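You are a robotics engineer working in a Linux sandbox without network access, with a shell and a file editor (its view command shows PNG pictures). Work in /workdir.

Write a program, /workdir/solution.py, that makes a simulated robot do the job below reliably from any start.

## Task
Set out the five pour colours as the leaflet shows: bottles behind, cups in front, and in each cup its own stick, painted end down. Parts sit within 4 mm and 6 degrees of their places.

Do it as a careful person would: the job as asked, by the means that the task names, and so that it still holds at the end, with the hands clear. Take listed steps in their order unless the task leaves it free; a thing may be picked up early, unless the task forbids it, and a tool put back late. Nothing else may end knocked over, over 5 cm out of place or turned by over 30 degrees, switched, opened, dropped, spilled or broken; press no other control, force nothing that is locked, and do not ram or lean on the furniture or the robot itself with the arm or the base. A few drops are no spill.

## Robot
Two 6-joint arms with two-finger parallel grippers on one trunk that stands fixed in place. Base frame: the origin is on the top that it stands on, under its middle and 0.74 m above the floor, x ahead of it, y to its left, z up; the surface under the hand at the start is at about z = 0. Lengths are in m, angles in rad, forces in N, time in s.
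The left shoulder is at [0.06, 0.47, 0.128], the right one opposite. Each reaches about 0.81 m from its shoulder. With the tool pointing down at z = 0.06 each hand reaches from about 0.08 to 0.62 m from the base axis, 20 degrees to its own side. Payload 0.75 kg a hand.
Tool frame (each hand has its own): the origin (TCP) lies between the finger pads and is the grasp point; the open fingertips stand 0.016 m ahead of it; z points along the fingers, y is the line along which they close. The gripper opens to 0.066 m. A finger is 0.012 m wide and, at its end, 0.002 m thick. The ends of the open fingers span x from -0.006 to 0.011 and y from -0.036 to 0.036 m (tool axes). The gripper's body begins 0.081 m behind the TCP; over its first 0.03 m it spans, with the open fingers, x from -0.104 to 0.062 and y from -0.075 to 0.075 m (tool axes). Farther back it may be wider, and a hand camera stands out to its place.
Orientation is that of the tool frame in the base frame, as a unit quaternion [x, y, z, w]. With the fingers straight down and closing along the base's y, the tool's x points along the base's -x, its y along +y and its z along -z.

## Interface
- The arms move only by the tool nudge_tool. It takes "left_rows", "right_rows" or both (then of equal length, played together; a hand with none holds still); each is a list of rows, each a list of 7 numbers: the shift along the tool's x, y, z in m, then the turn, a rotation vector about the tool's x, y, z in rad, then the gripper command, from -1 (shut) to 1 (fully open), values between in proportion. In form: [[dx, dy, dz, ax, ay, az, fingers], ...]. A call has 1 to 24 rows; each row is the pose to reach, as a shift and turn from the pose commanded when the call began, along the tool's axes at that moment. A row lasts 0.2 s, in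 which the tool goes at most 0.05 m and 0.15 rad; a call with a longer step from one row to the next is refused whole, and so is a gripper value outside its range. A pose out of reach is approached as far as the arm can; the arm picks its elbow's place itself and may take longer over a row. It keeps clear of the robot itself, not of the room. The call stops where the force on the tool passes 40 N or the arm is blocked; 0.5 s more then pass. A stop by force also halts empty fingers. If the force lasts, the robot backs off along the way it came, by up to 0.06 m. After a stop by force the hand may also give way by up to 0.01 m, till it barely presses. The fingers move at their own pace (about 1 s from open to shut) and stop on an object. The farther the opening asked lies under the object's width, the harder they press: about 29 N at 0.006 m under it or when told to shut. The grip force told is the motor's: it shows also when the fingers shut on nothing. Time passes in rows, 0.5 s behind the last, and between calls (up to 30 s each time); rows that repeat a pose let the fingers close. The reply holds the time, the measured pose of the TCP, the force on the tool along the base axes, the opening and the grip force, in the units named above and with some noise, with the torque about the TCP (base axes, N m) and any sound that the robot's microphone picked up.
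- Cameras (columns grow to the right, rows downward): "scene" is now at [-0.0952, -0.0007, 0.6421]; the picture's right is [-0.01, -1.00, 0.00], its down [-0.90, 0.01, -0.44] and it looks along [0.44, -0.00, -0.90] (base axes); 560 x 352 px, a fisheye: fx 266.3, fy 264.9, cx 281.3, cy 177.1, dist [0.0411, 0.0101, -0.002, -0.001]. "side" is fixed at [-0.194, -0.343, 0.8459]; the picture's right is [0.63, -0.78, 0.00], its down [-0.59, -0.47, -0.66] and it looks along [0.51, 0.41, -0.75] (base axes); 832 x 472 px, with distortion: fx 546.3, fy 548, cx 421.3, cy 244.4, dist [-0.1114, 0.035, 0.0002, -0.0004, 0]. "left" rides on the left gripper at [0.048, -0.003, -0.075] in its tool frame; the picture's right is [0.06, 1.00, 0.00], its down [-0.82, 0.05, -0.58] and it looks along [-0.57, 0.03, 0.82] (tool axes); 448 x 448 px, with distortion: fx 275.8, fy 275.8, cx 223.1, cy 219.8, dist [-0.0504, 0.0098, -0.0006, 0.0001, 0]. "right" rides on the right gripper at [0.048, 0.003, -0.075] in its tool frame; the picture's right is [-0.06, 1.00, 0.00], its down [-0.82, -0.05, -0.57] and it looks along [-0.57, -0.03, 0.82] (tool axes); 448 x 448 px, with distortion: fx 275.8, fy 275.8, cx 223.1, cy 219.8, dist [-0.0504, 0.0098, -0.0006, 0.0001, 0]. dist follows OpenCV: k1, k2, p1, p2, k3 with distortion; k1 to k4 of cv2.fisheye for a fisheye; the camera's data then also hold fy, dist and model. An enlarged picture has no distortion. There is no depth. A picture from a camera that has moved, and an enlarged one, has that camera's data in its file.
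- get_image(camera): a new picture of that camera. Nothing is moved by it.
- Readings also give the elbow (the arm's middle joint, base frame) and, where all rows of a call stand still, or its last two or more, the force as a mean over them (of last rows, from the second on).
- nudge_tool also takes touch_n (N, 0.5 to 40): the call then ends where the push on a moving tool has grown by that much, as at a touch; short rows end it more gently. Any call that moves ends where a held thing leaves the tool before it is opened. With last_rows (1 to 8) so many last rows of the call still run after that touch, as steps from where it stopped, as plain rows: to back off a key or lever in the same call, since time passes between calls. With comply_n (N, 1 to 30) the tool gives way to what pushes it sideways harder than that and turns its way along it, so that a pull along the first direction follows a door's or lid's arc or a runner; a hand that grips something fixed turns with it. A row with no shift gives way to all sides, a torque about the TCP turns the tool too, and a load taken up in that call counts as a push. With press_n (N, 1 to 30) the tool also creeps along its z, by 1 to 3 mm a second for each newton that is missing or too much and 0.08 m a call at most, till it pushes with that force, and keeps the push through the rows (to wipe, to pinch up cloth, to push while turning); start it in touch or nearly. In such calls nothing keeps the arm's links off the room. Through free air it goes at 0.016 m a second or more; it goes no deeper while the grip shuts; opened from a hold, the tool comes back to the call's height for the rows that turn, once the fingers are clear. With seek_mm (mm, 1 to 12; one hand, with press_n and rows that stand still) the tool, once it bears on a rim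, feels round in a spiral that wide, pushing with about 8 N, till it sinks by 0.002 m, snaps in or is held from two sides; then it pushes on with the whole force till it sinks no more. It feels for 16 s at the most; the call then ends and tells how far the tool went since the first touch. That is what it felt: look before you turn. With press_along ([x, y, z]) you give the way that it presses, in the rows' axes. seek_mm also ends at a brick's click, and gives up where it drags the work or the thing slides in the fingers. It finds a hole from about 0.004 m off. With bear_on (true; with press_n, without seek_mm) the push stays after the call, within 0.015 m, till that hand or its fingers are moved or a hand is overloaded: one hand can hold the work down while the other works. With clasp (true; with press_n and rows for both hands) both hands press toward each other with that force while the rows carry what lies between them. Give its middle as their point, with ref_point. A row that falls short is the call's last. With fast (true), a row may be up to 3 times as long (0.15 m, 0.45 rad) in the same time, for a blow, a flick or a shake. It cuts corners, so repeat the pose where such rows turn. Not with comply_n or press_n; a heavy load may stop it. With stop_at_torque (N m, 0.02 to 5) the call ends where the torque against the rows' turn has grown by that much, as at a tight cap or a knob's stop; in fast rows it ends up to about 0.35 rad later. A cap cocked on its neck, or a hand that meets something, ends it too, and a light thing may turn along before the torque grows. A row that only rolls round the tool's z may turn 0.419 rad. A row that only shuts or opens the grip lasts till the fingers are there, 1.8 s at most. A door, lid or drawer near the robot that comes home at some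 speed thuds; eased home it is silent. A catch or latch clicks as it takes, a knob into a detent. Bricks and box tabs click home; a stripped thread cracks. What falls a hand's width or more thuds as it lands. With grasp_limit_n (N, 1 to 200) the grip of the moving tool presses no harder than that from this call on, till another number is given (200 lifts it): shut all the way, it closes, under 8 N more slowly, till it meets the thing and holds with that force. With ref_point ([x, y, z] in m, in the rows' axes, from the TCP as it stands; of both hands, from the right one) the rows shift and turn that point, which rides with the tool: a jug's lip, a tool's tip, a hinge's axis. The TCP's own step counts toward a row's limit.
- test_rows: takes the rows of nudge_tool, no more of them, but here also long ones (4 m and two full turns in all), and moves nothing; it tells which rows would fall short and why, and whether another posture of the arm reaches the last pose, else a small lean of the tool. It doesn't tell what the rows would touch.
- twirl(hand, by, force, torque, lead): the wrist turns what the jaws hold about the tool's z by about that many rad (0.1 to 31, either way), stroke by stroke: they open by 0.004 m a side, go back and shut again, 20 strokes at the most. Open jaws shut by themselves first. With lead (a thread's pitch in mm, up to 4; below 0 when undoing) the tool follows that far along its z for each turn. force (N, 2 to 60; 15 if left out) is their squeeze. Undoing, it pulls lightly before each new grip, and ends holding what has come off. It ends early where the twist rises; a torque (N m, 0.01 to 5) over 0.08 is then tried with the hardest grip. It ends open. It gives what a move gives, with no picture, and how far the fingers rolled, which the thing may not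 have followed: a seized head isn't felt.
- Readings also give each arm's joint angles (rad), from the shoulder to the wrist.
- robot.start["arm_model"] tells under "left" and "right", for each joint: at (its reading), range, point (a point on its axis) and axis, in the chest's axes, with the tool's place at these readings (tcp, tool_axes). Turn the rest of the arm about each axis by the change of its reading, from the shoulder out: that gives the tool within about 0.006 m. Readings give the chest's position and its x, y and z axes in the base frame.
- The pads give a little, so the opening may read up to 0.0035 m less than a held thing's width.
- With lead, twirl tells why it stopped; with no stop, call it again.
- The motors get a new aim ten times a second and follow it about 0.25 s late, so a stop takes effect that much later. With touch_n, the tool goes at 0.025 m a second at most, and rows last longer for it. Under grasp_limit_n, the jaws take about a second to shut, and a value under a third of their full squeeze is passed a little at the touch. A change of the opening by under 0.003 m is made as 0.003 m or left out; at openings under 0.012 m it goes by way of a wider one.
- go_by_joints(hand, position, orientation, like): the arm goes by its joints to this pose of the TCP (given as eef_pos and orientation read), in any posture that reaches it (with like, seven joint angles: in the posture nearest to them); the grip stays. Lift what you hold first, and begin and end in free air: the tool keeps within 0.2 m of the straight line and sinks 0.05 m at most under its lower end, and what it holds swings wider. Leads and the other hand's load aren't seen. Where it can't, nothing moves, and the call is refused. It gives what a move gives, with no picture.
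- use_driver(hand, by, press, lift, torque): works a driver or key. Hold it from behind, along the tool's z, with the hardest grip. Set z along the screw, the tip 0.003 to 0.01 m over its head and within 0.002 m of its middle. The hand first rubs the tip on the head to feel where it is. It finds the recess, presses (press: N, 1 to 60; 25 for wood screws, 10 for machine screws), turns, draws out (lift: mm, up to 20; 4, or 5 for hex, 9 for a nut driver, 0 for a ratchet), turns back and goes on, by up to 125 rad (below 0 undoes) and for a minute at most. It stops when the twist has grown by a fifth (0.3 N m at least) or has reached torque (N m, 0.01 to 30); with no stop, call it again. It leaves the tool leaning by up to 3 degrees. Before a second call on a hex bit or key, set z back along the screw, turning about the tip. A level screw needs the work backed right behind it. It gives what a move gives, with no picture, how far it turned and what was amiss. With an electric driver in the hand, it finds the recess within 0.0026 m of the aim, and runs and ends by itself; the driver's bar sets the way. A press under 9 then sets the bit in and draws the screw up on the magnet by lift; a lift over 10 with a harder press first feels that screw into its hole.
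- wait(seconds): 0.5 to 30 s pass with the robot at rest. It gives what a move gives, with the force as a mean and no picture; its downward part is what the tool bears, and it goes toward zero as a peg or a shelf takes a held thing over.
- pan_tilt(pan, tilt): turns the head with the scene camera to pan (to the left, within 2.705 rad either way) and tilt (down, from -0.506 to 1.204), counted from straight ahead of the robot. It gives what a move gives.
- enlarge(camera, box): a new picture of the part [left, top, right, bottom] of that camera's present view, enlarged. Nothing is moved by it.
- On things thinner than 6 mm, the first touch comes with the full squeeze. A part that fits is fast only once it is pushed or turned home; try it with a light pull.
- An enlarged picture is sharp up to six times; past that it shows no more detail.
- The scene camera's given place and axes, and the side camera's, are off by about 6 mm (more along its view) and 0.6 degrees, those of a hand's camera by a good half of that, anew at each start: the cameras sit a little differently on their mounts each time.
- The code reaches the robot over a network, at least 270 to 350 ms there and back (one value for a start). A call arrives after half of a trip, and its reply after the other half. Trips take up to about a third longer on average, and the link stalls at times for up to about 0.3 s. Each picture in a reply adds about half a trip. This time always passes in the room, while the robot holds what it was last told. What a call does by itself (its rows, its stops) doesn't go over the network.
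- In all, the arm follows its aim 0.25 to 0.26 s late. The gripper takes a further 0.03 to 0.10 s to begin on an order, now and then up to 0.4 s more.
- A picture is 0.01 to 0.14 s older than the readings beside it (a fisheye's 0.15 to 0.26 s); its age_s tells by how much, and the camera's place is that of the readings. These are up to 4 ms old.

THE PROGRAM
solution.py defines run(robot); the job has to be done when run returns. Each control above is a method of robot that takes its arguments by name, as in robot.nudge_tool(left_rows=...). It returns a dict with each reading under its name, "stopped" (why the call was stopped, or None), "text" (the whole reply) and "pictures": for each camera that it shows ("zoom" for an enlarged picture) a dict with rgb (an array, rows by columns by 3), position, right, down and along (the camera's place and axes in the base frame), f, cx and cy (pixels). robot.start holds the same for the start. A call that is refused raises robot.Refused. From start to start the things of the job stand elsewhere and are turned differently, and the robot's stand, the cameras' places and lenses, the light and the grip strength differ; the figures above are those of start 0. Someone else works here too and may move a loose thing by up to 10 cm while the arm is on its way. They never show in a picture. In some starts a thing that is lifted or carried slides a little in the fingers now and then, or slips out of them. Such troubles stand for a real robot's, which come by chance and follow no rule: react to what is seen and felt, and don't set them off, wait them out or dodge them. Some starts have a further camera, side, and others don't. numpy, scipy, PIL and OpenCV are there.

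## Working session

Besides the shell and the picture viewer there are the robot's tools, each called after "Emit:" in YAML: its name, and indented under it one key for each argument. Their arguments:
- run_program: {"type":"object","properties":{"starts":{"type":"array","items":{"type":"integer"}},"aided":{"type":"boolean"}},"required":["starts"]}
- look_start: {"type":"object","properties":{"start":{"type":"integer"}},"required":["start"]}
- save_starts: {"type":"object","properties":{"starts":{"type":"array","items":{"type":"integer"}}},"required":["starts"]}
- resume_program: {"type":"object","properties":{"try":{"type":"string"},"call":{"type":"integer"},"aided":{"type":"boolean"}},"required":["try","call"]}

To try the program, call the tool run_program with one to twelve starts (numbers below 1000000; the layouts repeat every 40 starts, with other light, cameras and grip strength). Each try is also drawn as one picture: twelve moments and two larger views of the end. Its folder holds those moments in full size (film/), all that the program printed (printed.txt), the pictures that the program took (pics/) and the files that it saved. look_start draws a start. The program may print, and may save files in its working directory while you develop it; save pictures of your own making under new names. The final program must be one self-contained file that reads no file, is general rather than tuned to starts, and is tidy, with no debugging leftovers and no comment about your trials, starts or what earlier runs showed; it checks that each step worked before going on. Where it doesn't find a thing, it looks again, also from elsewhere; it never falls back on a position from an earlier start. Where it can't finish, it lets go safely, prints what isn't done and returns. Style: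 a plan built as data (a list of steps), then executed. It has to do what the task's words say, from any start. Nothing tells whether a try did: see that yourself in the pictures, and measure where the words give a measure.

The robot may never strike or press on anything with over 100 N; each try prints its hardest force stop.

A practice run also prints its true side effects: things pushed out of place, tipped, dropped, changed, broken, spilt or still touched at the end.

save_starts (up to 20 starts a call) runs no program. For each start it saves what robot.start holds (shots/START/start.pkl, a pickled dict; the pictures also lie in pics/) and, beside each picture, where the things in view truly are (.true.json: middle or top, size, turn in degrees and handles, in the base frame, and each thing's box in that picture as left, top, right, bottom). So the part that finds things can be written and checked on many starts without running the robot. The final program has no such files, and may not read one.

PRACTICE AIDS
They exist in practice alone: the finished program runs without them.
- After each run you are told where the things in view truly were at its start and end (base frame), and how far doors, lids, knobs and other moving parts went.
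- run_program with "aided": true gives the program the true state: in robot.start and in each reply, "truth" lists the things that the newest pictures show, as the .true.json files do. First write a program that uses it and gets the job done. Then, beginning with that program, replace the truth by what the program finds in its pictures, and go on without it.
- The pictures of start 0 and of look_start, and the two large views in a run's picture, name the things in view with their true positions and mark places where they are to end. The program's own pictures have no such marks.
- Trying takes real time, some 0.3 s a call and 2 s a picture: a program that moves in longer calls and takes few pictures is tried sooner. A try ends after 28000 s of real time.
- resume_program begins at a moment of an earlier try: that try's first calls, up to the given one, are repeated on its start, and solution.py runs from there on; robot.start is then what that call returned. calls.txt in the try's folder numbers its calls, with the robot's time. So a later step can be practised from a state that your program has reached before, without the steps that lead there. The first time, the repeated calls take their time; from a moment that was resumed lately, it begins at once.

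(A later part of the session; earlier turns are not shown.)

```bash
cd /workdir/dev; ls; wc -l src/*; cat src/10_base* src/20_view*
```

```text
__pycache__
a1.py
a2.py
a3.py
a4.py
a5.py
a6.py
b1.py
b2.py
b3.py
b4.py
b5.py
ba.py
base0.py
build.py
c1.py
chaos.py
chaos.txt
dbg.py
exp1.py
exp2.py
exp3.py
exp4.py
fa.py
ff.py
fits.pkl
fo.py
fol.py
hold.py
hold2.py
hold3.py
hs.py
hs2.py
hv.py
ic.py
ic2.py
ic3.py
ic4.pkl
ic4.py
ic5.pkl
ic5.py
k0.py
lb.py
lg.sh
lo.py
m.png
m2.png
m_bottle.png
m_cup.png
mont.py
off.py
only.py
rh.py
rh2.py
rh3.py
s1.txt
s2.txt
se.py
se2.py
se3.py
shape.py
sim.py
sim2.py
sl.py
sol.py
sp.py
src
src_020
src_022
src_023
st.py
stats.py
sv.pkl
sv.py
sv2.py
sv2_0.pkl
sv2_1.pkl
sv3.py
t1.py
t2.py
t3.py
t4.py
t5.py
t6.py
tr.py
u.py
v0.py
  176 src/10_base.py
  246 src/20_view.py
  215 src/30_shapes.py
   87 src/40_kinematics.py
  191 src/50_arm.py
  370 src/60_finding.py
  224 src/70_planning.py
  444 src/80_job.py
 1953 total
"""Sets out the five pour colours on the tray as the leaflet shows: bottles, then cups, then sticks.

The head camera finds the tray, the leaflet and the things. The tray's rings then serve as a
calibration target for both arms, and every grasp and set-down is aimed by the hand's own camera.
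What one arm cannot bring to its place is passed to the other: bottles and cups by way of the
table, sticks from hand to hand.
"""
import heapq
import itertools
from collections import namedtuple

import cv2
import numpy as np
from scipy.optimize import least_squares, linear_sum_assignment
from scipy.spatial.distance import cdist
from scipy.spatial.transform import Rotation

# A paint's tints as hue (degrees), its tolerance and least saturation; the two channels whose contrast shows it.
Paint = namedtuple("Paint", "tints channels")
PAINTS = {
    "copper": Paint([(13, 9, 0.26)], (0, 1)),
    "teal": Paint([(190, 22, 0.22)], (1, 0)),
    "violet": Paint([(261, 22, 0.22)], (2, 1)),
    "berry": Paint([(338, 14, 0.30)], (0, 1)),
    "gold": Paint([(38, 6, 0.57), (28, 7, 0.86)], (1, 2)),
}
WOOD_HUE = 36

# The tray: x to the back, y to the left, origin on the table under its middle.
PITCH, BOARD_TOP, BOARD_HALF = 0.08, 0.012, (0.067, 0.205)
Ring = namedtuple("Ring", "x inner outer top")
RINGS = {"bottle": Ring(0.036, 0.0185, 0.0218, 0.040), "cup": Ring(-0.036, 0.0251, 0.0285, 0.034)}

# The things: origin at the foot, z along the axis; a stick's x is the normal of its face.
BOTTLE_R, BOTTLE_H, BOTTLE_HEEL, SHOULDER = 0.016, 0.104, 0.002, 0.0793
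LABEL_FROM, LABEL_TO, CAP_R, CAP_FROM = 0.0105, 0.0507, 0.013, 0.0842
CUP_FOOT_R, CUP_TOP_R, CUP_RIM_R, CUP_BEAD, CUP_H, CUP_PAINT = 0.020, 0.028, 0.0295, 0.0011, 0.0693, 0.052
STICK_L, STICK_W, STICK_T, STICK_PAINT = 0.114, 0.014, 0.002, 0.062
PAINT_LEVELS = {"bottle": (0.008, 0.065), "cup": (0.028,), "stick": (0.03, 0.045)}
STICK_FOOT_Z, STICK_REST, STICK_LEAN = 0.0044, np.array([0, 0.0222, CUP_H]), np.radians(26)
RACK_TOP, RACK_FLOOR, RACK_HALF = 0.030, 0.006, (0.022, 0.105)

# The gripper, in tool axes: the middle of a pad, and the corners that the hand's camera sees of an open finger.
FULL_OPEN, PAD_X = 0.066, 0.003
FINGER_CORNERS = [(0.0083, 0.033, 0.017), (-0.0018, 0.033, 0.017), (0.0109, 0.045, -0.001), (-0.0137, 0.036, -0.019)]
FINGER_SLICES = [0.017, 0.007, -0.005, -0.019, -0.037, -0.058, -0.08]
GRIPPER_BOXES = [((-0.023, -0.077, -0.105), (0.023, 0.077, -0.077)), ((-0.042, -0.026, -0.14), (0.029, 0.026, -0.083)),
                 ((-0.113, -0.026, -0.14), (-0.04, 0.026, -0.087)), ((0.022, -0.015, -0.093), (0.064, 0.015, -0.067))]

# The leaflet: origin in the middle of its foot edge. Its pictures show the five places from left to right,
# between the given spots (to the left, up the card).
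CARD_HALF, CARD_LENGTH, CARD_LEAN = 0.21, 0.302, np.radians(29.5)
CARD_PLAN = ((-0.0742, 0.047), (-0.1962, 0.0885))
CARD_ROWS = [((-0.0885, 0.059), (-0.1835, 0.059)), ((-0.0885, 0.213), (-0.176, 0.2005)),
             ((0.0395, 0.221), (-0.0475, 0.208)), ((0.044, 0.076), (-0.042, 0.063))]

X, Y, Z = np.eye(3)


class Trouble(Exception):
    """A step did not work out; the message says what was seen or felt."""


# ---------------------------------------------------------------- geometry

def turn(vector):
    return cv2.Rodrigues(np.asarray(vector, float))[0]


def turn_of(R):
    return Rotation.from_matrix(R).as_rotvec()


def about(axis, angles):
    """Rotations about one axis by any number of angles."""
    K, angles = np.cross(np.eye(3), axis), np.asarray(angles, float)[..., None, None]
    return np.eye(3) + np.sin(angles) * K + (1 - np.cos(angles)) * (K @ K)


def pose(position=(0, 0, 0), R=np.eye(3)):
    T = np.zeros(np.broadcast_shapes(np.shape(position)[:-1], R.shape[:-2]) + (4, 4))
    T[..., :3, :3], T[..., :3, 3], T[..., 3, 3] = R, position, 1
    return T


def inv(T):
    return np.linalg.inv(T)


def apply(T, points):
    """One pose applied to any array of points, or many poses to a list of points."""
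    moved = np.asarray(points, float) @ np.swapaxes(T[..., :3, :3], -1, -2)
    return moved + (T[:3, 3] if T.ndim == 2 else T[..., None, :3, 3])


def shifted(T, shift):
    return pose(T[..., :3, 3] + shift, T[..., :3, :3])


def twist(six):
    return pose(six[:3], turn(six[3:]))


def offset(A, B):
    """The shift and the turn, in base axes, that lead from pose A to pose B."""
    return np.concatenate([B[..., :3, 3] - A[..., :3, 3], turn_of((B @ inv(A))[..., :3, :3])], -1)


def between(A, B, share):
    d = offset(A, B) * share
    return pose(A[:3, 3] + d[:3], turn(d[3:]) @ A[:3, :3])


def norm(v):
    return np.linalg.norm(v, axis=-1)


def unit(v):
    return v / (norm(v)[..., None] + 1e-12)


def wrap(angle):
    return (angle + np.pi) % (2 * np.pi) - np.pi


def swing(a, b):
    """The least rotation that takes direction a to direction b."""
    axis = np.cross(a, b)
    return turn(unit(axis) * np.arctan2(norm(axis), np.dot(a, b)))


def lean_of(T):
    return np.arccos(np.clip(T[..., 2, 2], -1, 1))


def grid(*axes):
    return np.stack(np.meshgrid(*axes, indexing="ij"), -1).reshape(-1, len(axes))


def steps(half, step):
    n = int(np.ceil(half / step - 1e-9))
    return np.arange(-n, n + 1) * step


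def circle(z, radius, n=24):
    a = np.arange(n) * 2 * np.pi / n
    return np.stack([radius * np.cos(a), radius * np.sin(a), np.full(n, z)], 1)


# A box or an upright cylinder in the axes T; a cylinder with a wall is a tube.
Solid = namedtuple("Solid", "T half radius wall", defaults=[0.0])


def box(T, centre, half):
    return Solid(T @ pose(centre), np.array(half), 0.0)


def cylinder(T, low, high, radius):
    return Solid(T @ pose([0, 0, (low + high) / 2]), np.array([0, 0, (high - low) / 2]), radius)


def distance(points, solids):
    """Signed distance of points to the nearest solid, for distances up to 0.1 m."""
    flat = points.reshape(-1, 3).astype(np.float32)
    nearest = np.full(len(flat), 0.1, np.float32)
    low, high = flat.min(0), flat.max(0)
    for T, half, radius, wall in solids:
        if norm(np.clip(T[:3, 3], low, high) - T[:3, 3]) > norm(half) + radius + 0.1:
            continue
        T, half = T.astype(np.float32), half.astype(np.float32)
        x, y, z = np.abs(T[:3, :3].T @ (flat - T[:3, 3]).T) - half[:, None]
        across = np.hypot(np.maximum(x, 0), np.maximum(y, 0)) + np.minimum(np.maximum(x, y), 0) - radius
        across = np.maximum(across, -across - wall) if wall else across
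        outside = np.hypot(np.maximum(across, 0), np.maximum(z, 0))
        nearest = np.minimum(nearest, outside + np.minimum(np.maximum(across, z), 0))
    return nearest.reshape(points.shape[:-1])
# ---------------------------------------------------------------- pictures

def sample(image, uv):
    flat = uv.reshape(-1, 2).astype(np.float32)
    padded = np.concatenate([flat, np.zeros((1024 - len(flat) % 1024, 2), np.float32)]).reshape(-1, 1024, 2)
    values = cv2.remap(image, padded, None, cv2.INTER_LINEAR, borderMode=cv2.BORDER_REPLICATE)
    return values.reshape((-1,) + image.shape[2:])[:len(flat)].reshape(uv.shape[:-1] + image.shape[2:])


def ramp(value, middle, width):
    return np.clip(0.5 + (value - middle) / width, 0, 1)


def camera_pose(picture):
    u, _, vt = np.linalg.svd(np.array([picture["right"], picture["down"], picture["along"]], float).T)
    return pose(picture["position"], u @ vt)


class View:
    """A picture with its lens and pose, white-balanced so that the table is grey 1."""

    def __init__(self, picture, T, white=None):
        self.T = T
        self.f = np.array([picture["f"], picture.get("fy", picture["f"])], float)
        self.c = np.array([picture["cx"], picture["cy"]], float)
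        self.lens, self.k = picture.get("model"), picture.get("dist")
        raw = np.asarray(picture["rgb"], np.float32)
        self.size = np.array(raw.shape[1::-1])
        self.white = self.table_colour(raw, white)
        self.rgb = raw / self.white
        self.maps = {}

    @property
    def eye(self):
        return self.T[:3, 3]

    def table_colour(self, raw, otherwise):
        uv = grid(np.arange(4, self.size[0], 8), np.arange(4, self.size[1], 8))
        ray = self.ray(uv)
        spot = self.eye - ray * self.eye[2] / np.minimum(ray[:, 2:], -1e-3)
        colours = raw[uv[:, 1], uv[:, 0]]
        grey = (colours.max(1) > 90) & (colours.min(1) > 0.76 * colours.max(1))
        table = grey & (abs(spot[:, 0] - 0.3) < 0.27) & (abs(spot[:, 1]) < 0.6)
        if table.sum() > 200:
            return np.median(colours[table], 0)
        if otherwise is not None:
            return otherwise
        return np.median(colours[grey] if grey.any() else colours + 1, 0)

    def bend(self, xy):
        r2, k = (xy ** 2).sum(-1, keepdims=True), self.k
        if self.lens == "fisheye":
            r = np.sqrt(r2) + 1e-12
            t = np.arctan(r)
            return xy / r * t * (1 + k[0] * t ** 2 + k[1] * t ** 4 + k[2] * t ** 6 + k[3] * t ** 8)
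        if self.lens is None:
            return xy
        r2, x, y = np.minimum(r2, 3), xy[..., :1], xy[..., 1:]
        skew = [2 * k[2] * x * y + k[3] * (r2 + 2 * x * x), k[2] * (r2 + 2 * y * y) + 2 * k[3] * x * y]
        return xy * (1 + k[0] * r2 + k[1] * r2 ** 2 + k[4] * r2 ** 3) + np.concatenate(skew, -1)

    def px(self, points):
        local = (np.asarray(points, float) - self.eye) @ self.T[:3, :3]
        return self.bend(local[..., :2] / np.maximum(local[..., 2:], 2e-3)) * self.f + self.c

    def ray(self, uv):
        bent = (np.asarray(uv, float) - self.c) / self.f
        xy = bent
        for _ in range(12 if self.lens else 0):
            xy = xy + bent - self.bend(xy)
        return np.concatenate([xy, np.ones_like(xy[..., :1])], -1) @ self.T[:3, :3].T

    def on_level(self, uv, z):
        ray = self.ray(uv)
        return self.eye + ray * (z - self.eye[2]) / np.minimum(ray[..., 2:], -1e-3)

    def holds(self, uv, margin=3):
        return ((uv >= margin) & (uv <= self.size - 1 - margin)).all(-1)

    def scale(self, point):
        """Pixels to the metre at that point."""
        return self.f[0] / max((point - self.eye) @ self.T[:3, 2], 0.03)

    def map(self, name):
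        if name not in self.maps:
            self.maps[name] = self.make_map(name)
        return self.maps[name]

    def make_map(self, name):
        if name == "soft":
            return cv2.GaussianBlur(self.rgb, (0, 0), 0.7)
        soft = self.map("soft")
        if name == "hsv":
            return cv2.cvtColor(soft, cv2.COLOR_RGB2HSV)
        if name == "light":
            return np.log((soft.min(2) + soft.mean(2)) / 2 + 0.13)
        if name == "any":
            return np.log(soft + 0.13) * 0.6
        if name == "dim":
            return -self.map("light")
        if name == "shade":
            return -np.minimum(soft.max(2), 0.7)
        if name == "warm":
            return (soft[..., 0] - soft[..., 2]) / (soft[..., 0] + soft[..., 2] + 0.1)
        if name == "robot":
            dark = (soft.max(2) < 0.42) & (np.ptp(soft, axis=2) < 0.06)
            dark = cv2.morphologyEx(dark.astype(np.float32), cv2.MORPH_OPEN, np.ones((3, 3)))
            return cv2.dilate(cv2.morphologyEx(dark, cv2.MORPH_CLOSE, np.ones((7, 7))), np.ones((5, 5)))
        high, low = PAINTS[name].channels
        return (soft[..., high] - soft[..., low]) / (soft[..., high] + soft[..., low] + 0.1)

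    def tint(self, hue, tolerance, least):
        h, s, v = self.map("hsv").transpose(2, 0, 1)
        near = 1 - ramp(abs((h - hue + 180) % 360 - 180), tolerance, 4)
        return near * ramp(s, least, 0.1) * ramp(s * v, 0.07, 0.04)

    def paint(self, colour):
        """How surely each pixel shows that paint."""
        if ("paint", colour) not in self.maps:
            self.maps["paint", colour] = np.max([self.tint(*tint) for tint in PAINTS[colour].tints], 0)
        return self.maps["paint", colour]

    def ridges(self, width):
        """Bright bands up to that many pixels wide."""
        size = int(2 * width + 5) | 1
        kernel = cv2.getStructuringElement(cv2.MORPH_ELLIPSE, (size, size))
        return np.minimum(cv2.morphologyEx(self.map("light"), cv2.MORPH_TOPHAT, kernel), 0.3) * (1 - self.map("robot"))


# ---------------------------------------------------------------- fitting outlines to edges

# Points of an outline, its direction there, and the way across it in which the named map falls.
Edge = namedtuple("Edge", "points along across map")


class Fit(namedtuple("Fit", "T information matched visible")):
    @property
    def share(self):
        return self.matched / max(self.visible, 1)


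def hoop(z, radius, name, across, eye=None, side=0, n=48):
    """A circle round the axis; across is (outward, upward); side keeps the near (1) or far (-1) part."""
    points = circle(z, radius, n)
    outward = circle(0, 1, n)
    keep = np.ones(n, bool) if not side else side * (outward @ eye - radius) > 0
    return Edge(points[keep], np.cross(Z, outward)[keep], (across[0] * outward + across[1] * Z)[keep], name)


def bead(z, radius, thickness, eye):
    """Both borders of a round-edged rim as seen from the eye."""
    middle = hoop(z, radius, "any", (1, 0))
    across = unit(np.cross(middle.along, eye - middle.points))
    return [middle._replace(points=middle.points + side * thickness * across, across=side * across) for side in (-1, 1)]


def line(start, end, across, name, n=10):
    points = np.linspace(start, end, n)
    return Edge(points, np.tile(unit(points[-1] - points[0]), (n, 1)), np.tile(across, (n, 1)), name)


def thickened(edge, thickness, eye):
    """The edge of a plate that is thick along x, moved to the face on which it bounds the plate as seen from the eye."""
    behind = np.sign(((eye - edge.points) * edge.across).sum(1) * eye[0])
    return edge._replace(points=edge.points - np.outer(behind, X) * thickness / 2)


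def flanks(low, high, name, eye, n=10):
    """The two lines that bound a cone from (z, radius) low to high, as seen from the eye."""
    slope = (high[1] - low[1]) / (high[0] - low[0])
    cosine = (low[1] + slope * (eye[2] - low[0])) / max(norm(eye[:2]), 1e-6)
    if abs(cosine) > 0.9:
        return []
    outward = [turn(Z * (np.arctan2(eye[1], eye[0]) + side * np.arccos(cosine))) @ X for side in (-1, 1)]
    return [line(o * low[1] + Z * low[0], o * high[1] + Z * high[0], o, name, n) for o in outward]


def unblocked(points, eye, solids):
    if not solids or not len(points):
        return np.ones(len(points), bool)
    way = eye - points
    along = np.minimum(np.geomspace(0.004, 0.2, 26), 0.8 * norm(way)[:, None])
    return distance(points[:, None] + along[..., None] * unit(way)[:, None], solids).min(1) > 0


def project_outline(view, outline, T, solids):
    """The outline's visible points: model points, pixels, image normals and the names of their maps."""
    edges = outline(apply(inv(T), view.eye))
    points, along, across = (np.concatenate([edge[i] for edge in edges]) for i in range(3))
    names = np.concatenate([[edge.map] * len(edge.points) for edge in edges])
    uv = view.px(apply(T, points))
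    normal = unit(view.px(apply(T, points + 1e-4 * along)) - uv)[:, ::-1] * [1, -1]
    normal *= np.sign(((view.px(apply(T, points + 1e-4 * across)) - uv) * normal).sum(1, keepdims=True))
    seen = view.holds(uv, 4) & ((sample(view.map("robot"), uv) < 0.2) | np.isin(names, ["any", "dim", "shade"]))
    seen[seen] = unblocked(apply(T, points[seen]), view.eye, solids)
    return points[seen], uv[seen], normal[seen], names[seen]


def fall(view, names, uv, normal, span=0.6):
    """How fast each point's map falls along its normal; uv may hold several places for each point."""
    rate = np.zeros(uv.shape[:-1])
    for name in set(names):
        own = names == name
        step = normal[own, None] * span
        change = sample(view.map(name), uv[own] - step) - sample(view.map(name), uv[own] + step)
        rate[own] = norm(change) if name == "any" else change
    return rate * view.holds(uv)


def snap(view, outline, guesses, solids=(), span=0.6):
    """The guess at which the outline best lies on edges; the middle one is taken to show what is in sight."""
    points, _, normal, names = project_outline(view, outline, guesses[len(guesses) // 2], solids)
    if len(points) < 8:
        return guesses[len(guesses) // 2]
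    uv = view.px(apply(guesses, points)).swapaxes(0, 1)
    return guesses[np.clip(fall(view, names, uv, normal, span), -0.03 * span, 0.1 * span).sum(0).argmax()]


def fit_outline(view, outline, T, frame, spread, solids=(), reaches=(3, 2, 1.5)):
    """Moves the outline onto the picture's edges; spread is the prior's, as shift and turn about frame."""
    start, six, prior = T, np.zeros(6), np.diag(1 / np.square(spread))
    for reach in reaches:
        points, uv, normal, names = project_outline(view, outline, T, solids)
        if len(points) < 8:
            return Fit(T, prior, 0, len(points))
        across = steps(reach + 0.25, 0.25)
        places = uv[:, None] + across[:, None] * normal[:, None]
        beside = normal[:, None, ::-1] * [1, -1]
        rate = sum(fall(view, names, places + side * beside, normal) for side in (-1, 0, 1)) / 3
        peak = rate[:, 1:-1].argmax(1) + 1
        before, top, after = (rate[np.arange(len(peak)), peak + i] for i in (-1, 0, 1))
        found = uv + normal * (across[peak] + (before - after) / (8 * (before - 2 * top + after) - 1e-9))[:, None]
        strength = np.clip(top / 0.05, 0, 1) ** 2 * (top > 0.012) * (top >= before) * (top >= after)
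        found[strength == 0] = uv[strength == 0]

        def miss(motion):
            return ((view.px(apply(frame @ twist(motion) @ inv(frame) @ start, points)) - found) * normal).sum(1)

        for _ in range(4):
            misses = miss(six)
            J = np.stack([(miss(six + d) - misses) / 1e-6 for d in np.eye(6) * 1e-6], 1)
            weight = strength / (1 + (3 * misses / reach) ** 2) * min(1, 40 / (strength.sum() + 1e-6)) / 0.3 ** 2
            information = J.T @ (weight[:, None] * J) + prior
            six = six - np.linalg.solve(information, J.T @ (weight * misses) + prior @ six)
        T = frame @ twist(six) @ inv(frame) @ start
    return Fit(T, information, int(((abs(miss(six)) < 0.9) & (strength > 0)).sum()), len(points))
```

```bash
cd /workdir/dev; cat src/30_shapes* src/40_kin*
```

```text
# ---------------------------------------------------------------- shapes

def socket_centre(kind, column):
    """In the tray's axes; column 0 is the leftmost."""
    return np.array([RINGS[kind].x, (2 - column) * PITCH, BOARD_TOP])


def tray_outline(_eye):
    edges = []
    for (kind, ring), column in itertools.product(RINGS.items(), range(5)):
        for radius, way in ((ring.inner, -1), (ring.outer, 1)):
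            edge = hoop(ring.top - BOARD_TOP, radius, "light", (way, 0), n=36)
            edges.append(edge._replace(points=edge.points + socket_centre(kind, column)))
    return edges


def ring_middles():
    return np.concatenate([circle(ring.top - BOARD_TOP, (ring.inner + ring.outer) / 2, 14) + socket_centre(kind, column)
                           for kind, ring in RINGS.items() for column in range(5)])


def tray_solids(tray, hollow=False):
    rings = [cylinder(tray @ pose(socket_centre(kind, column)), 0, ring.top - BOARD_TOP, ring.outer)
             ._replace(wall=hollow * (ring.outer - ring.inner))
             for kind, ring in RINGS.items() for column in range(5)]
    return rings + [box(tray, Z * BOARD_TOP / 2, [*BOARD_HALF, BOARD_TOP / 2])]


def best_on_rings(view, guesses, rings):
    """The guess of the tray's pose that puts these points of its rings on bright bands."""
    width = 0.0035 * view.scale(guesses[len(guesses) // 2][:3, 3])
    bands = cv2.GaussianBlur(view.ridges(min(width, 9)), (0, 0), 2) - 0.05 * (1 - view.map("robot"))
    scores = []
    for part in np.array_split(guesses, len(guesses) // 2000 + 1):
        uv = view.px(apply(part, rings))
        scores.append((sample(bands, uv) * view.holds(uv)).sum(1))
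    return guesses[np.concatenate(scores).argmax()]


def on_card(spots):
    spots = np.asarray(spots, float)
    return 0.004 * Z + spots[..., :1] * Y + spots[..., 1:] * (turn(Y * CARD_LEAN) @ Z)


def card_outline(_eye):
    edges = []
    for ((left, low), (right, high)), way in ((((CARD_HALF, 0.003), (-CARD_HALF, CARD_LENGTH)), 1), (CARD_PLAN, -1)):
        corners = on_card([(left, low), (right, low), (right, high), (left, high)])
        for start, end in zip(corners, np.roll(corners, -1, 0)):
            outward = unit((start + end) / 2 - corners.mean(0))
            edges.append(line(start + (end - start) / 20, end - (end - start) / 20, way * outward, "light", 9))
    return edges


def card_solids(card):
    leaning = box(card @ pose(R=turn(Y * CARD_LEAN)), [0.03, 0, CARD_LENGTH / 2], [0.03, CARD_HALF, CARD_LENGTH / 2])
    return [leaning, box(card, [0.16, 0, 0.13], [0.04, CARD_HALF, 0.13])]


def finger_outline(_eye):
    """The edges round the open fingertips as the hand's camera sees them, in tool axes."""
    edges = []
    for side in (-1, 1):
        near, far, top, under = np.array(FINGER_CORNERS) * [1, side, 1]
        edges += [line(near + 0.1 * (top - near), top, X, "shade", 14),
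                  line(near + 0.2 * (far - near), near + 0.8 * (far - near), -side * Y, "shade", 8),
                  line(far + 0.1 * (under - far), under, -side * Y, "shade", 14)]
    return edges


def cup_radius(z):
    return CUP_FOOT_R + (CUP_TOP_R - CUP_FOOT_R) * z / CUP_H


def leaning_stick(lean=STICK_LEAN):
    """A stick's pose in its cup as the leaflet draws it: resting on the rim to the left, face up."""
    R = about(X, -lean) @ about(Z, np.pi / 2)
    return pose(STICK_REST - R[..., 2] / R[..., 2, 2:] * (CUP_H - STICK_FOOT_Z), R)


def stick_corners(low, high):
    return grid([-STICK_T / 2, STICK_T / 2], [-STICK_W / 2, STICK_W / 2], [low, high])


class Thing:
    """A bottle, cup or stick: its shape, its colour and where it was last seen."""

    def __init__(self, kind, colour):
        self.kind, self.colour, self.T = kind, colour, None

    def __str__(self):
        return f"the {self.colour} {self.kind}"

    def solids(self, T=None):
        T = self.T if T is None else T
        if self.kind == "bottle":
            return [cylinder(T, 0, CAP_FROM, BOTTLE_R), cylinder(T, CAP_FROM, BOTTLE_H, CAP_R)]
        if self.kind == "cup":
            return [cylinder(T, 0, CUP_H / 2, cup_radius(CUP_H / 2)), cylinder(T, CUP_H / 2, CUP_H, CUP_RIM_R)]
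        return [box(T, [0, 0, STICK_L / 2], [STICK_T / 2, STICK_W / 2, STICK_L / 2])]

    def spheres(self):
        """Rows of centre and radius that fill the thing, in its own axes."""
        if self.kind == "stick":
            edge = (STICK_W - STICK_T) / 2
            return grid([0], [-edge, edge], np.linspace(0.003, STICK_L - 0.003, 19), [STICK_T / 2])
        levels = ([(z, BOTTLE_R) for z in (0.005, 0.03, 0.055, 0.08)] if self.kind == "bottle"
                  else [(z, cup_radius(z) + 0.001) for z in (0.005, 0.025, 0.045, 0.065)])
        return np.concatenate([np.c_[circle(z, r - 0.005, 8), np.full(8, 0.005)] for z, r in levels])

    def patches(self, T):
        """Convex parts from foot to top, each with 1 if painted, 0 if not, and None if it may be either."""
        def part(low, high):
            return np.concatenate([circle(*low, 16), circle(*high, 16)])

        if self.kind == "bottle":
            return [(part((0, BOTTLE_R), (LABEL_FROM, BOTTLE_R)), 1),
                    (part((LABEL_FROM, BOTTLE_R), (LABEL_TO, BOTTLE_R)), 0),
                    (part((LABEL_TO, BOTTLE_R), (SHOULDER, BOTTLE_R)), 1),
                    (part((CAP_FROM, CAP_R), (BOTTLE_H, CAP_R)), 0)]
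        if self.kind == "cup":
            return [(part((0, CUP_FOOT_R), (CUP_PAINT, cup_radius(CUP_PAINT))), 1)]
        sunk, racked = RACK_TOP - RACK_FLOOR, T[2, 3] < BOARD_TOP and lean_of(T) < 0.2
        return [(stick_corners(0, sunk), None if racked else 1), (stick_corners(sunk, STICK_PAINT), 1)]

    def outline(self, eye):
        paint = self.colour
        if self.kind == "bottle":
            if eye[2] - BOTTLE_H > 0.3 * norm(eye[:2]):
                top = [hoop(SHOULDER, BOTTLE_R, paint, (1, 0), eye, -1),
                       hoop(BOTTLE_H - 0.0005, CAP_R, "dim", (1, 0), eye, -1)]
            else:
                top = [hoop(BOTTLE_H - 0.0005, CAP_R, "any", (0, 1), eye, 1),
                       *flanks((CAP_FROM + 0.002, CAP_R), (BOTTLE_H - 0.002, CAP_R), "any", eye, 6)]
            return [*top, hoop(BOTTLE_HEEL, BOTTLE_R, paint, (0, -1), eye, 1),
                    hoop(LABEL_FROM, BOTTLE_R, "light", (0, -1), eye, 1),
                    hoop(LABEL_TO, BOTTLE_R, "light", (0, 1), eye, 1),
                    hoop(CAP_FROM, CAP_R, paint, (0, 1), eye, 1),
                    *flanks((LABEL_FROM + 0.002, BOTTLE_R), (LABEL_TO - 0.002, BOTTLE_R), "warm", eye),
                    *flanks((LABEL_TO + 0.002, BOTTLE_R), (SHOULDER - 0.002, BOTTLE_R), paint, eye)]
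        if self.kind == "cup":
            sides = flanks((0.004, cup_radius(0.004)), (0.04, cup_radius(0.04)), "any", eye, 5)
            foot = [hoop(0.001, CUP_FOOT_R, name, (1, 0), eye, 1) for name in (paint, "light") if sides]
            return bead(CUP_H, CUP_RIM_R - CUP_BEAD, CUP_BEAD, eye) + sides + foot
        edges = []
        for side in (-1, 1):
            y = side * STICK_W / 2
            edges += [line([0, y, 0.008], [0, y, STICK_PAINT - 0.008], side * Y, "any", 16),
                      line([0, y, STICK_PAINT + 0.008], [0, y, STICK_L - 0.008], side * Y, "any", 12)]
        outward = np.array([[0, np.cos(a), np.sin(a)] for a in np.linspace(0.4, np.pi - 0.4, 9)])
        top, tip = outward * STICK_W / 2 + Z * (STICK_L - STICK_W / 2), (Z - outward) * STICK_W / 2
        edges += [Edge(top, np.cross(X, outward), outward, "any"), Edge(tip, np.cross(X, outward), -outward, "any")]
        return [thickened(edge, STICK_T, eye) for edge in edges]

    def lying(self):
        """Its poses when it lies on the table with its top toward x; a stick may be flat or on edge."""
        level = turn(Y * np.pi / 2)
        if self.kind == "stick":
            return [pose(Z * STICK_T / 2, level), pose(Z * STICK_W / 2, level @ turn(Z * np.pi / 2))]
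        taper = np.arctan2(CUP_RIM_R - CUP_FOOT_R, CUP_H) if self.kind == "cup" else 0
        return [pose(Z * (CUP_FOOT_R if taper else BOTTLE_R) * np.cos(taper), turn(-Y * taper) @ level)]

    def own_blockers(self, T):
        """The cap hides part of a bottle's own outline."""
        return [cylinder(T, CAP_FROM + 0.002, BOTTLE_H - 0.001, CAP_R - 0.0005)] if self.kind == "bottle" else []


def silhouettes(view, solids):
    """0 in the pixels that these solids cover, else 1."""
    mask = np.ones(view.size[::-1], np.float32)
    for T, half, radius, _ in solids:
        if 0.04 < (T[:3, 3] - view.eye) @ view.T[:3, 2]:
            shell = (grid(*np.c_[-half, half])[:, None] + circle(0, radius, 12)).reshape(-1, 3)
            hull = cv2.convexHull(view.px(apply(T, shell)).astype(np.float32))[:, 0]
            cv2.fillConvexPoly(mask, np.round(np.clip(hull, -4000, 4000)).astype(np.int32), 0.0)
    return mask


def uncovered(view, solids, point):
    """Marks the pixels in which neither the robot nor one of these solids stands before that point."""
    nearer = [solid for solid in solids if norm(solid.T[:3, 3] - view.eye) < norm(point - view.eye)]
    return (1 - view.map("robot")) * silhouettes(view, nearer)


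def likeness(view, thing, T, mask, paint=None):
    """Overlap (0 to 1) of the thing's paint, were it at T, with that paint in the picture; and the share in sight."""
    patches = thing.patches(T)[::1 if apply(inv(T), view.eye)[2] > 0.05 else -1]
    hulls = [(cv2.convexHull(view.px(apply(T, points)).astype(np.float32))[:, 0], kind) for points, kind in patches]
    corners = np.concatenate([hull for hull, _ in hulls])
    border = 0.008 * view.scale(T[:3, 3])
    low, high = np.floor(corners.min(0) - border).astype(int), np.ceil(corners.max(0) + border).astype(int)
    start, end = np.maximum(low, 0), np.minimum(high, view.size)
    if (end <= start).any() or (high - low).max() > 2 * view.size.max():
        return 0.0, 0.0
    drawn = np.zeros((high - low)[::-1], np.uint8)
    for hull, kind in hulls:
        cv2.fillConvexPoly(drawn, np.round((hull - low) * 16).astype(np.int32), 2 if kind is None else kind, shift=4)
    whole = (drawn == 1).sum()
    drawn = drawn[start[1] - low[1]:end[1] - low[1], start[0] - low[0]:end[0] - low[0]]
    window = np.s_[start[1]:end[1], start[0]:end[0]]
    paint, painted = (view.paint(thing.colour) if paint is None else paint)[window], drawn == 1
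    counts = (drawn < 2) * np.maximum(mask[window], paint)
    union = (counts * np.maximum(paint, painted)).sum()
    return (counts * paint * painted).sum() / (union + 0.1 * whole + 1), (counts * painted).sum() / (whole + 1)


def bareness(view, thing, T, mask=None):
    """How much of what can be seen of a stick's unpainted end, were it at T, looks like bare wood."""
    if thing.kind != "stick":
        return 1.0
    uv = view.px(apply(T, grid([0], [-0.003, 0, 0.003], np.linspace(0.074, 0.108, 12))))
    hue, saturation, value = sample(view.map("hsv"), uv).T
    wood = (abs(hue - WOOD_HUE) < 8) & (abs(saturation - 0.4) < 0.16) & (value > 0.7)
    in_sight = view.holds(uv) * (1 if mask is None else sample(mask, uv))
    return ((wood * in_sight).sum() + 1.5) / (in_sight.sum() + 3)
# ---------------------------------------------------------------- the arms' build

SHOULDERS = {"left": np.array([0.06, 0.47, 0.128]), "right": np.array([0.06, -0.47, 0.128])}
UPPER_ARM, FOREARM, HAND = np.array([0.05955, 0, 0.3]), 0.3, 0.1998
TOOL_AXES = np.array([[0, 0, 1.0], [0, 1, 0], [-1, 0, 0]])
DOWN = np.diag([-1.0, 1, -1])
JOINT_RANGES = np.array([[-2.4, -1.7, 0.45, -2.3, 0.3, -2.85], [2.4, 1.12, 2.95, 2.3, 2.08, 2.85]])
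JOINT_LEVERS = np.array([0.5, 0.5, 0.4, 0.25, 0.25, 0.2])


def chain(side, q):
    """Elbow, wrist and the tool's pose, for any number of postures."""
    upper = about(Z, q[..., 0]) @ about(Y, q[..., 1])
    fore = upper @ about(Y, q[..., 2] - np.pi / 2)
    hand = fore @ about(X, q[..., 3]) @ about(Y, q[..., 4]) @ about(X, q[..., 5])
    elbow = SHOULDERS[side] + upper @ UPPER_ARM
    wrist = elbow + FOREARM * fore[..., 0]
    return elbow, wrist, pose(wrist + HAND * hand[..., 0], hand @ TOOL_AXES)


def posture(side, T):
    """The joint angles, elbow up, for any number of tool poses; out of reach, the elbow comes out straight."""
    x, y, z = np.moveaxis(T[..., :3, 3] - HAND * T[..., :3, 2] - SHOULDERS[side], -1, 0)
    upper, crook = norm(UPPER_ARM), np.arctan2(UPPER_ARM[0], UPPER_ARM[2])
    bend = np.arccos(np.clip((x * x + y * y + z * z - upper ** 2 - FOREARM ** 2) / (2 * upper * FOREARM), -1, 1))
    waist, elbow = np.arctan2(y, x), bend + crook
    shoulder = np.arctan2(np.hypot(x, y), z) - np.arctan2(FOREARM * np.sin(bend), upper + FOREARM * np.cos(bend)) - crook
    W = about(Y, np.pi / 2 - shoulder - elbow) @ about(Z, -waist) @ T[..., :3, :3] @ TOOL_AXES.T
    wrist = [np.arctan2(W[..., 1, 0], -W[..., 2, 0]), np.arccos(np.clip(W[..., 0, 0], -1, 1)),
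             np.arctan2(W[..., 0, 1], W[..., 0, 2])]
    return np.stack([waist, shoulder, elbow, *wrist], -1)


def leeway(q):
    """How far each posture is from the ends of the joints' ranges; negative beyond them."""
    return np.minimum(q - JOINT_RANGES[0], JOINT_RANGES[1] - q).min(-1)


def joint_line(a, b, step):
    n = int(np.ceil(norm((b - a) * JOINT_LEVERS) / step)) + 1
    return np.linspace(a, b, n + 1)[1:]


def finger_solids(T, opening):
    solids = []
    for side, (tip, root) in itertools.product((-1, 1), zip(FINGER_SLICES, FINGER_SLICES[1:])):
        back = FINGER_SLICES[0] - (tip + root) / 2
        width, thickness = min(0.0052 + 0.31 * back, 0.026), min(0.0015 + 0.18 * back, 0.013)
        centre = [PAD_X, side * (opening / 2 + thickness), (tip + root) / 2]
        solids.append(box(T, centre, [width, thickness, (tip - root) / 2]))
    return solids


def gripper_solids(T, opening):
    body = [box(T, (np.array(low) + high) / 2, (np.array(high) - low) / 2) for low, high in GRIPPER_BOXES]
    return finger_solids(T, opening) + body


def filling(solids):
    """Rows of centre and radius of spheres that fill these boxes."""
    rows = []
    for T, half, *_ in solids:
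        radius = min(0.012, half.min())
        counts = np.ceil(2 * (half - radius) / max(1.6 * radius, 0.006)).astype(int) + 1
        centres = grid(*(np.linspace(-h, h, n) for h, n in zip(half - radius, counts)))
        rows.append(np.c_[apply(T, centres), np.full(len(centres), radius + 0.0005)])
    return np.concatenate(rows)


def hand_spheres(opening):
    return np.r_[filling(gripper_solids(np.eye(4), opening)), grid([0], [0], [-0.16, -0.2], [0.038])]


def rod(start, end, radius):
    return cylinder(pose(start, swing(Z, unit(end - start))), -radius / 2, norm(end - start) + radius / 2, radius)


def plinth(side):
    T = pose(SHOULDERS[side] * [1, 1, 0])
    return [cylinder(T, 0, 0.025, 0.108), cylinder(T, 0, 0.16, 0.07)]


def guard_gap(side, T):
    """How far the hand, at its reading T, is from where the robot stops it short of the arm's own plinth."""
    points = apply(T, [[0, -0.03, -0.05], [0, 0.03, -0.05], [0, 0, -0.15], [0, 0, -0.2]]) - SHOULDERS[side] * [1, 1, 0]
    points[..., 2] -= np.clip(points[..., 2], 0, 0.08)
    return norm(points).min(-1) - 0.142
```

```bash
cd /workdir/dev; cat src/50_arm*
```

```text
# ---------------------------------------------------------------- an arm

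# Spread of the faults that set the true tool off its reading: base pose, joint zeros, tool pose.
FAULT_SPREAD = np.array([12, 12, 8, 10, 10, 15, 12, 12, 12, 60, 60, 60, 1.5, 1.5, 3, 5, 5, 5]) * 1e-3
Sighting = namedtuple("Sighting", "q camera covariance")


def slack(side, q):
    """Command less reading at which each joint comes to rest in that posture, going down and going up."""
    elbow, wrist, T = chain(side, q)
    lever = norm((elbow / 4 + wrist / 2 + T[:3, 3] / 4 - SHOULDERS[side])[:2])
    return np.array([[-2.3, 1.5 - 85 * lever, -16, -3, -3, -2.8], [2.4, 3.1 - 20 * lever, -3, 2, 1.5, 2.8]]) * 1e-3


class Arm:
    """Moves in true poses: it learns its faults from sightings of the tray and leads its joints by their slack."""

    def __init__(self, robot, side):
        self.robot, self.side = robot, side
        self.faults, self.sightings, self.mishaps = np.zeros(18), [], []
        self.opening, self.load, self.hold, self.how = FULL_OPEN, None, None, None
        self.note(robot.start)
        self.command, self.anchored, self.white = self.reading, False, None
        self.mount = inv(self.reading) @ camera_pose(robot.start["pictures"][side])

    def note(self, reply):
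        R = Rotation.from_quat(reply[f"{self.side}_orientation"]).as_matrix()
        self.reading = pose(reply[f"{self.side}_eef_pos"], R)
        self.q = posture(self.side, self.reading)
        self.width, force = reply[f"{self.side}_grip_width"], reply[f"{self.side}_grip_force"]
        self.empty = self.width < (0.0004 if force > 2 else 0.004)

    def pose_at(self, q, faults=None):
        base, zeros, tool = np.split(self.faults if faults is None else faults, 3)
        return twist(base) @ chain(self.side, q + zeros)[2] @ twist(tool)

    def joints_for(self, T):
        base, zeros, tool = np.split(self.faults, 3)
        return posture(self.side, inv(twist(base)) @ T @ inv(twist(tool))) - zeros

    @property
    def T(self):
        return self.pose_at(self.q)

    def solids(self, q=None):
        """The arm without its load, as it stands or in the posture q."""
        q = self.q if q is None else q
        (elbow, wrist, _), T = chain(self.side, q), self.pose_at(q)
        links = [rod(SHOULDERS[self.side], elbow, 0.05), rod(elbow, wrist, 0.035), cylinder(T, -0.23, -0.135, 0.037)]
        return links + gripper_solids(T, self.width)

    def spheres(self):
        """The hand and what it holds, in tool axes."""
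        parts = [hand_spheres(max(self.width, self.opening))]
        if self.load:
            held = self.load.spheres()
            parts.append(np.c_[apply(self.hold, held[:, :3]), held[:, 3]])
        return np.concatenate(parts)

    def clearance(self, q, spheres, solids):
        """The gap that hand and forearm keep in each of these postures."""
        elbow, wrist, reading = chain(self.side, q)
        forearm = np.linspace(elbow, wrist, 7, axis=-2)
        hand = distance(apply(self.pose_at(q), spheres[:, :3]), solids + plinth(self.side)) - spheres[:, 3]
        return np.min([hand.min(-1), distance(forearm, solids).min(-1) - 0.04, guard_gap(self.side, reading)], 0)

    # ---- moving

    def anchor(self):
        """Rows count from the commanded pose, which is known again after a move by joints."""
        T = chain(self.side, self.q + slack(self.side, self.q).mean(0))[2]
        try:
            self.note(self.robot.go_by_joints(hand=self.side, position=T[:3, 3].tolist(),
                                              orientation=Rotation.from_matrix(T[:3, :3]).as_quat().tolist()))
            self.command, self.anchored = T, True
        except self.robot.Refused:
            pass

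    def send(self, commands, **options):
        poses = [self.command]
        for T in commands:
            start, step = poses[-1], offset(poses[-1], T)
            parts = int(max(norm(step[:3]) / 0.048, norm(step[3:]) / 0.125)) + 1
            poses += [between(start, T, (i + 1) / parts) for i in range(parts)]
        for batch in np.array_split(np.array(poses[1:]), (len(poses) + 14) // 16):
            local = inv(self.command) @ batch
            fingers = np.full(len(batch), np.clip(2 * self.opening / FULL_OPEN - 1, -1, 1))
            rows = np.c_[local[:, :3, 3], turn_of(local[:, :3, :3]), fingers]
            reply = self.robot.nudge_tool(**{f"{self.side}_rows": rows.tolist()}, **options)
            self.note(reply)
            self.command = batch[-1]
            if reply["stopped"] or "out of reach" in reply["text"]:
                self.command, self.anchored = self.reading, False
                raise Trouble(f"the {self.side} arm stopped: {reply['stopped'] or 'the pose is out of its reach'}")
            if self.load and self.empty:
                raise Trouble(f"{self.load} has slipped out of the {self.side} hand")

    def follow(self, path):
        """Goes through these postures, with each joint's command ahead of it by its slack."""
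        if not self.anchored:
            self.anchor()
        at, aim, aims = self.q, posture(self.side, self.command), []
        for goal in path:
            down, up = slack(self.side, goal)
            moving, lead = abs(goal - at) > 0.0004, np.where(goal > at, up, down)
            if not aims:
                aims.append(np.where(moving, at + lead, aim))
            at, aim = np.where(moving, goal, at), np.where(moving, goal + lead, aim)
            aims.append(aim)
        self.send(chain(self.side, np.array(aims + [aim]))[2])
        self.anchored = self.anchored and norm((self.q - path[-1]) * JOINT_LEVERS) < 0.008

    def glide(self, *poses):
        """Goes from one pose to the next in straight lines."""
        way = []
        for start, end in zip([self.T, *poses], poses):
            gap = offset(start, end)
            n = int(max(norm(gap[:3]) / 0.007, norm(gap[3:]) / 0.06)) + 1
            way += [between(start, end, (i + 1) / n) for i in range(n)]
        path = self.joints_for(np.array(way))
        if leeway(path).min() < min(-0.1, leeway(self.q) - 0.01):
            raise Trouble(f"the {self.side} arm is at the end of its reach")
        self.follow(path)

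    def miss(self, T, point=np.zeros(3)):
        """How far that point of the tool is from where T would have it."""
        return apply(T, point) - apply(self.T, point)

    def settle(self, T, onward, tolerance, point=np.zeros(3)):
        """Takes up what is left of the miss; along the direction onward, twice the tolerance will do."""
        goal = aim = self.joints_for(T)
        for _ in range(3):
            miss = self.miss(T, point)
            if norm(np.cross(miss, unit(onward))) < tolerance and norm(miss) < 2 * tolerance:
                return
            aim = aim + (goal - self.q) / 3
            self.follow([aim])

    def set_fingers(self, opening, **options):
        self.opening = opening
        self.send([self.command], **options)

    def pinch(self, down, squeeze):
        """Feels along that direction till the fingertips bear lightly, and shuts them there."""
        feel = dict(press_n=4, press_along=(down @ self.command[:3, :3]).tolist())
        self.send([self.command] * 6, **feel)
        self.set_fingers(0, grasp_limit_n=squeeze)
        self.anchored = False

    # ---- seeing

    def look(self):
        view = View(self.robot.get_image(camera=self.side)["pictures"][self.side], self.T @ self.mount, self.white)
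        self.white = view.white
        return view

    def find_fingers(self, view):
        """Sets the camera's mount by the open fingertips in its picture."""
        view.T = self.mount
        shifts = grid(steps(0.013, 0.0006), steps(0.013, 0.0006), steps(0.018, 0.002)) @ self.mount[:3, :3].T
        T = snap(view, finger_outline, pose(shifts), span=1.5)
        fit = fit_outline(view, finger_outline, T, pose(view.eye), [0.005] * 3 + [0.006] * 3, reaches=(8, 5, 3, 2, 1.5))
        if fit.share > 0.85:
            self.mount = inv(fit.T) @ self.mount
        view.T = self.T @ self.mount
        return fit.share > 0.85

    def learn(self, view, tray, solids):
        """Refits the arm's faults with this picture of the tray; tells whether the tray was recognised."""
        doubt = [0.2, 0.06, 0.04, 0.03, 0.016][min(len(self.sightings), 4)]
        hand = pose(self.T[:3, 3])
        swings = Rotation.from_rotvec(grid(*[steps(doubt, min(doubt / 4, 0.016))] * 3)).as_matrix()
        guesses = hand @ pose(R=swings) @ inv(hand) @ tray
        rings = ring_middles()
        rings = rings[unblocked(apply(tray, rings), view.eye, solids)]
        fit = fit_outline(view, tray_outline, best_on_rings(view, guesses, rings), hand,
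                          [0.01] * 3 + [0.04] * 3, solids, reaches=(7, 5, 3, 2, 1.5))
        if fit.matched < 70 or fit.share < 0.55:
            return False
        self.sightings.append(Sighting(self.q, tray @ inv(fit.T) @ view.T, inv(fit.information)))
        q, cameras, covariances = (np.array(column) for column in zip(*self.sightings))
        noise = np.diag(np.square([0.0005] * 3 + [0.002] * 3)) * np.r_[np.ones(len(q) - 1), 0.04][:, None, None]
        weights = inv(np.linalg.cholesky(covariances + noise))

        def misses(scaled):
            gaps = offset(self.pose_at(q, scaled * FAULT_SPREAD), cameras @ inv(self.mount))
            return np.r_[(weights @ gaps[..., None]).ravel(), scaled]

        self.faults = least_squares(misses, self.faults / FAULT_SPREAD, loss="soft_l1", f_scale=2.5).x * FAULT_SPREAD
        view.T = self.T @ self.mount
        return True
```

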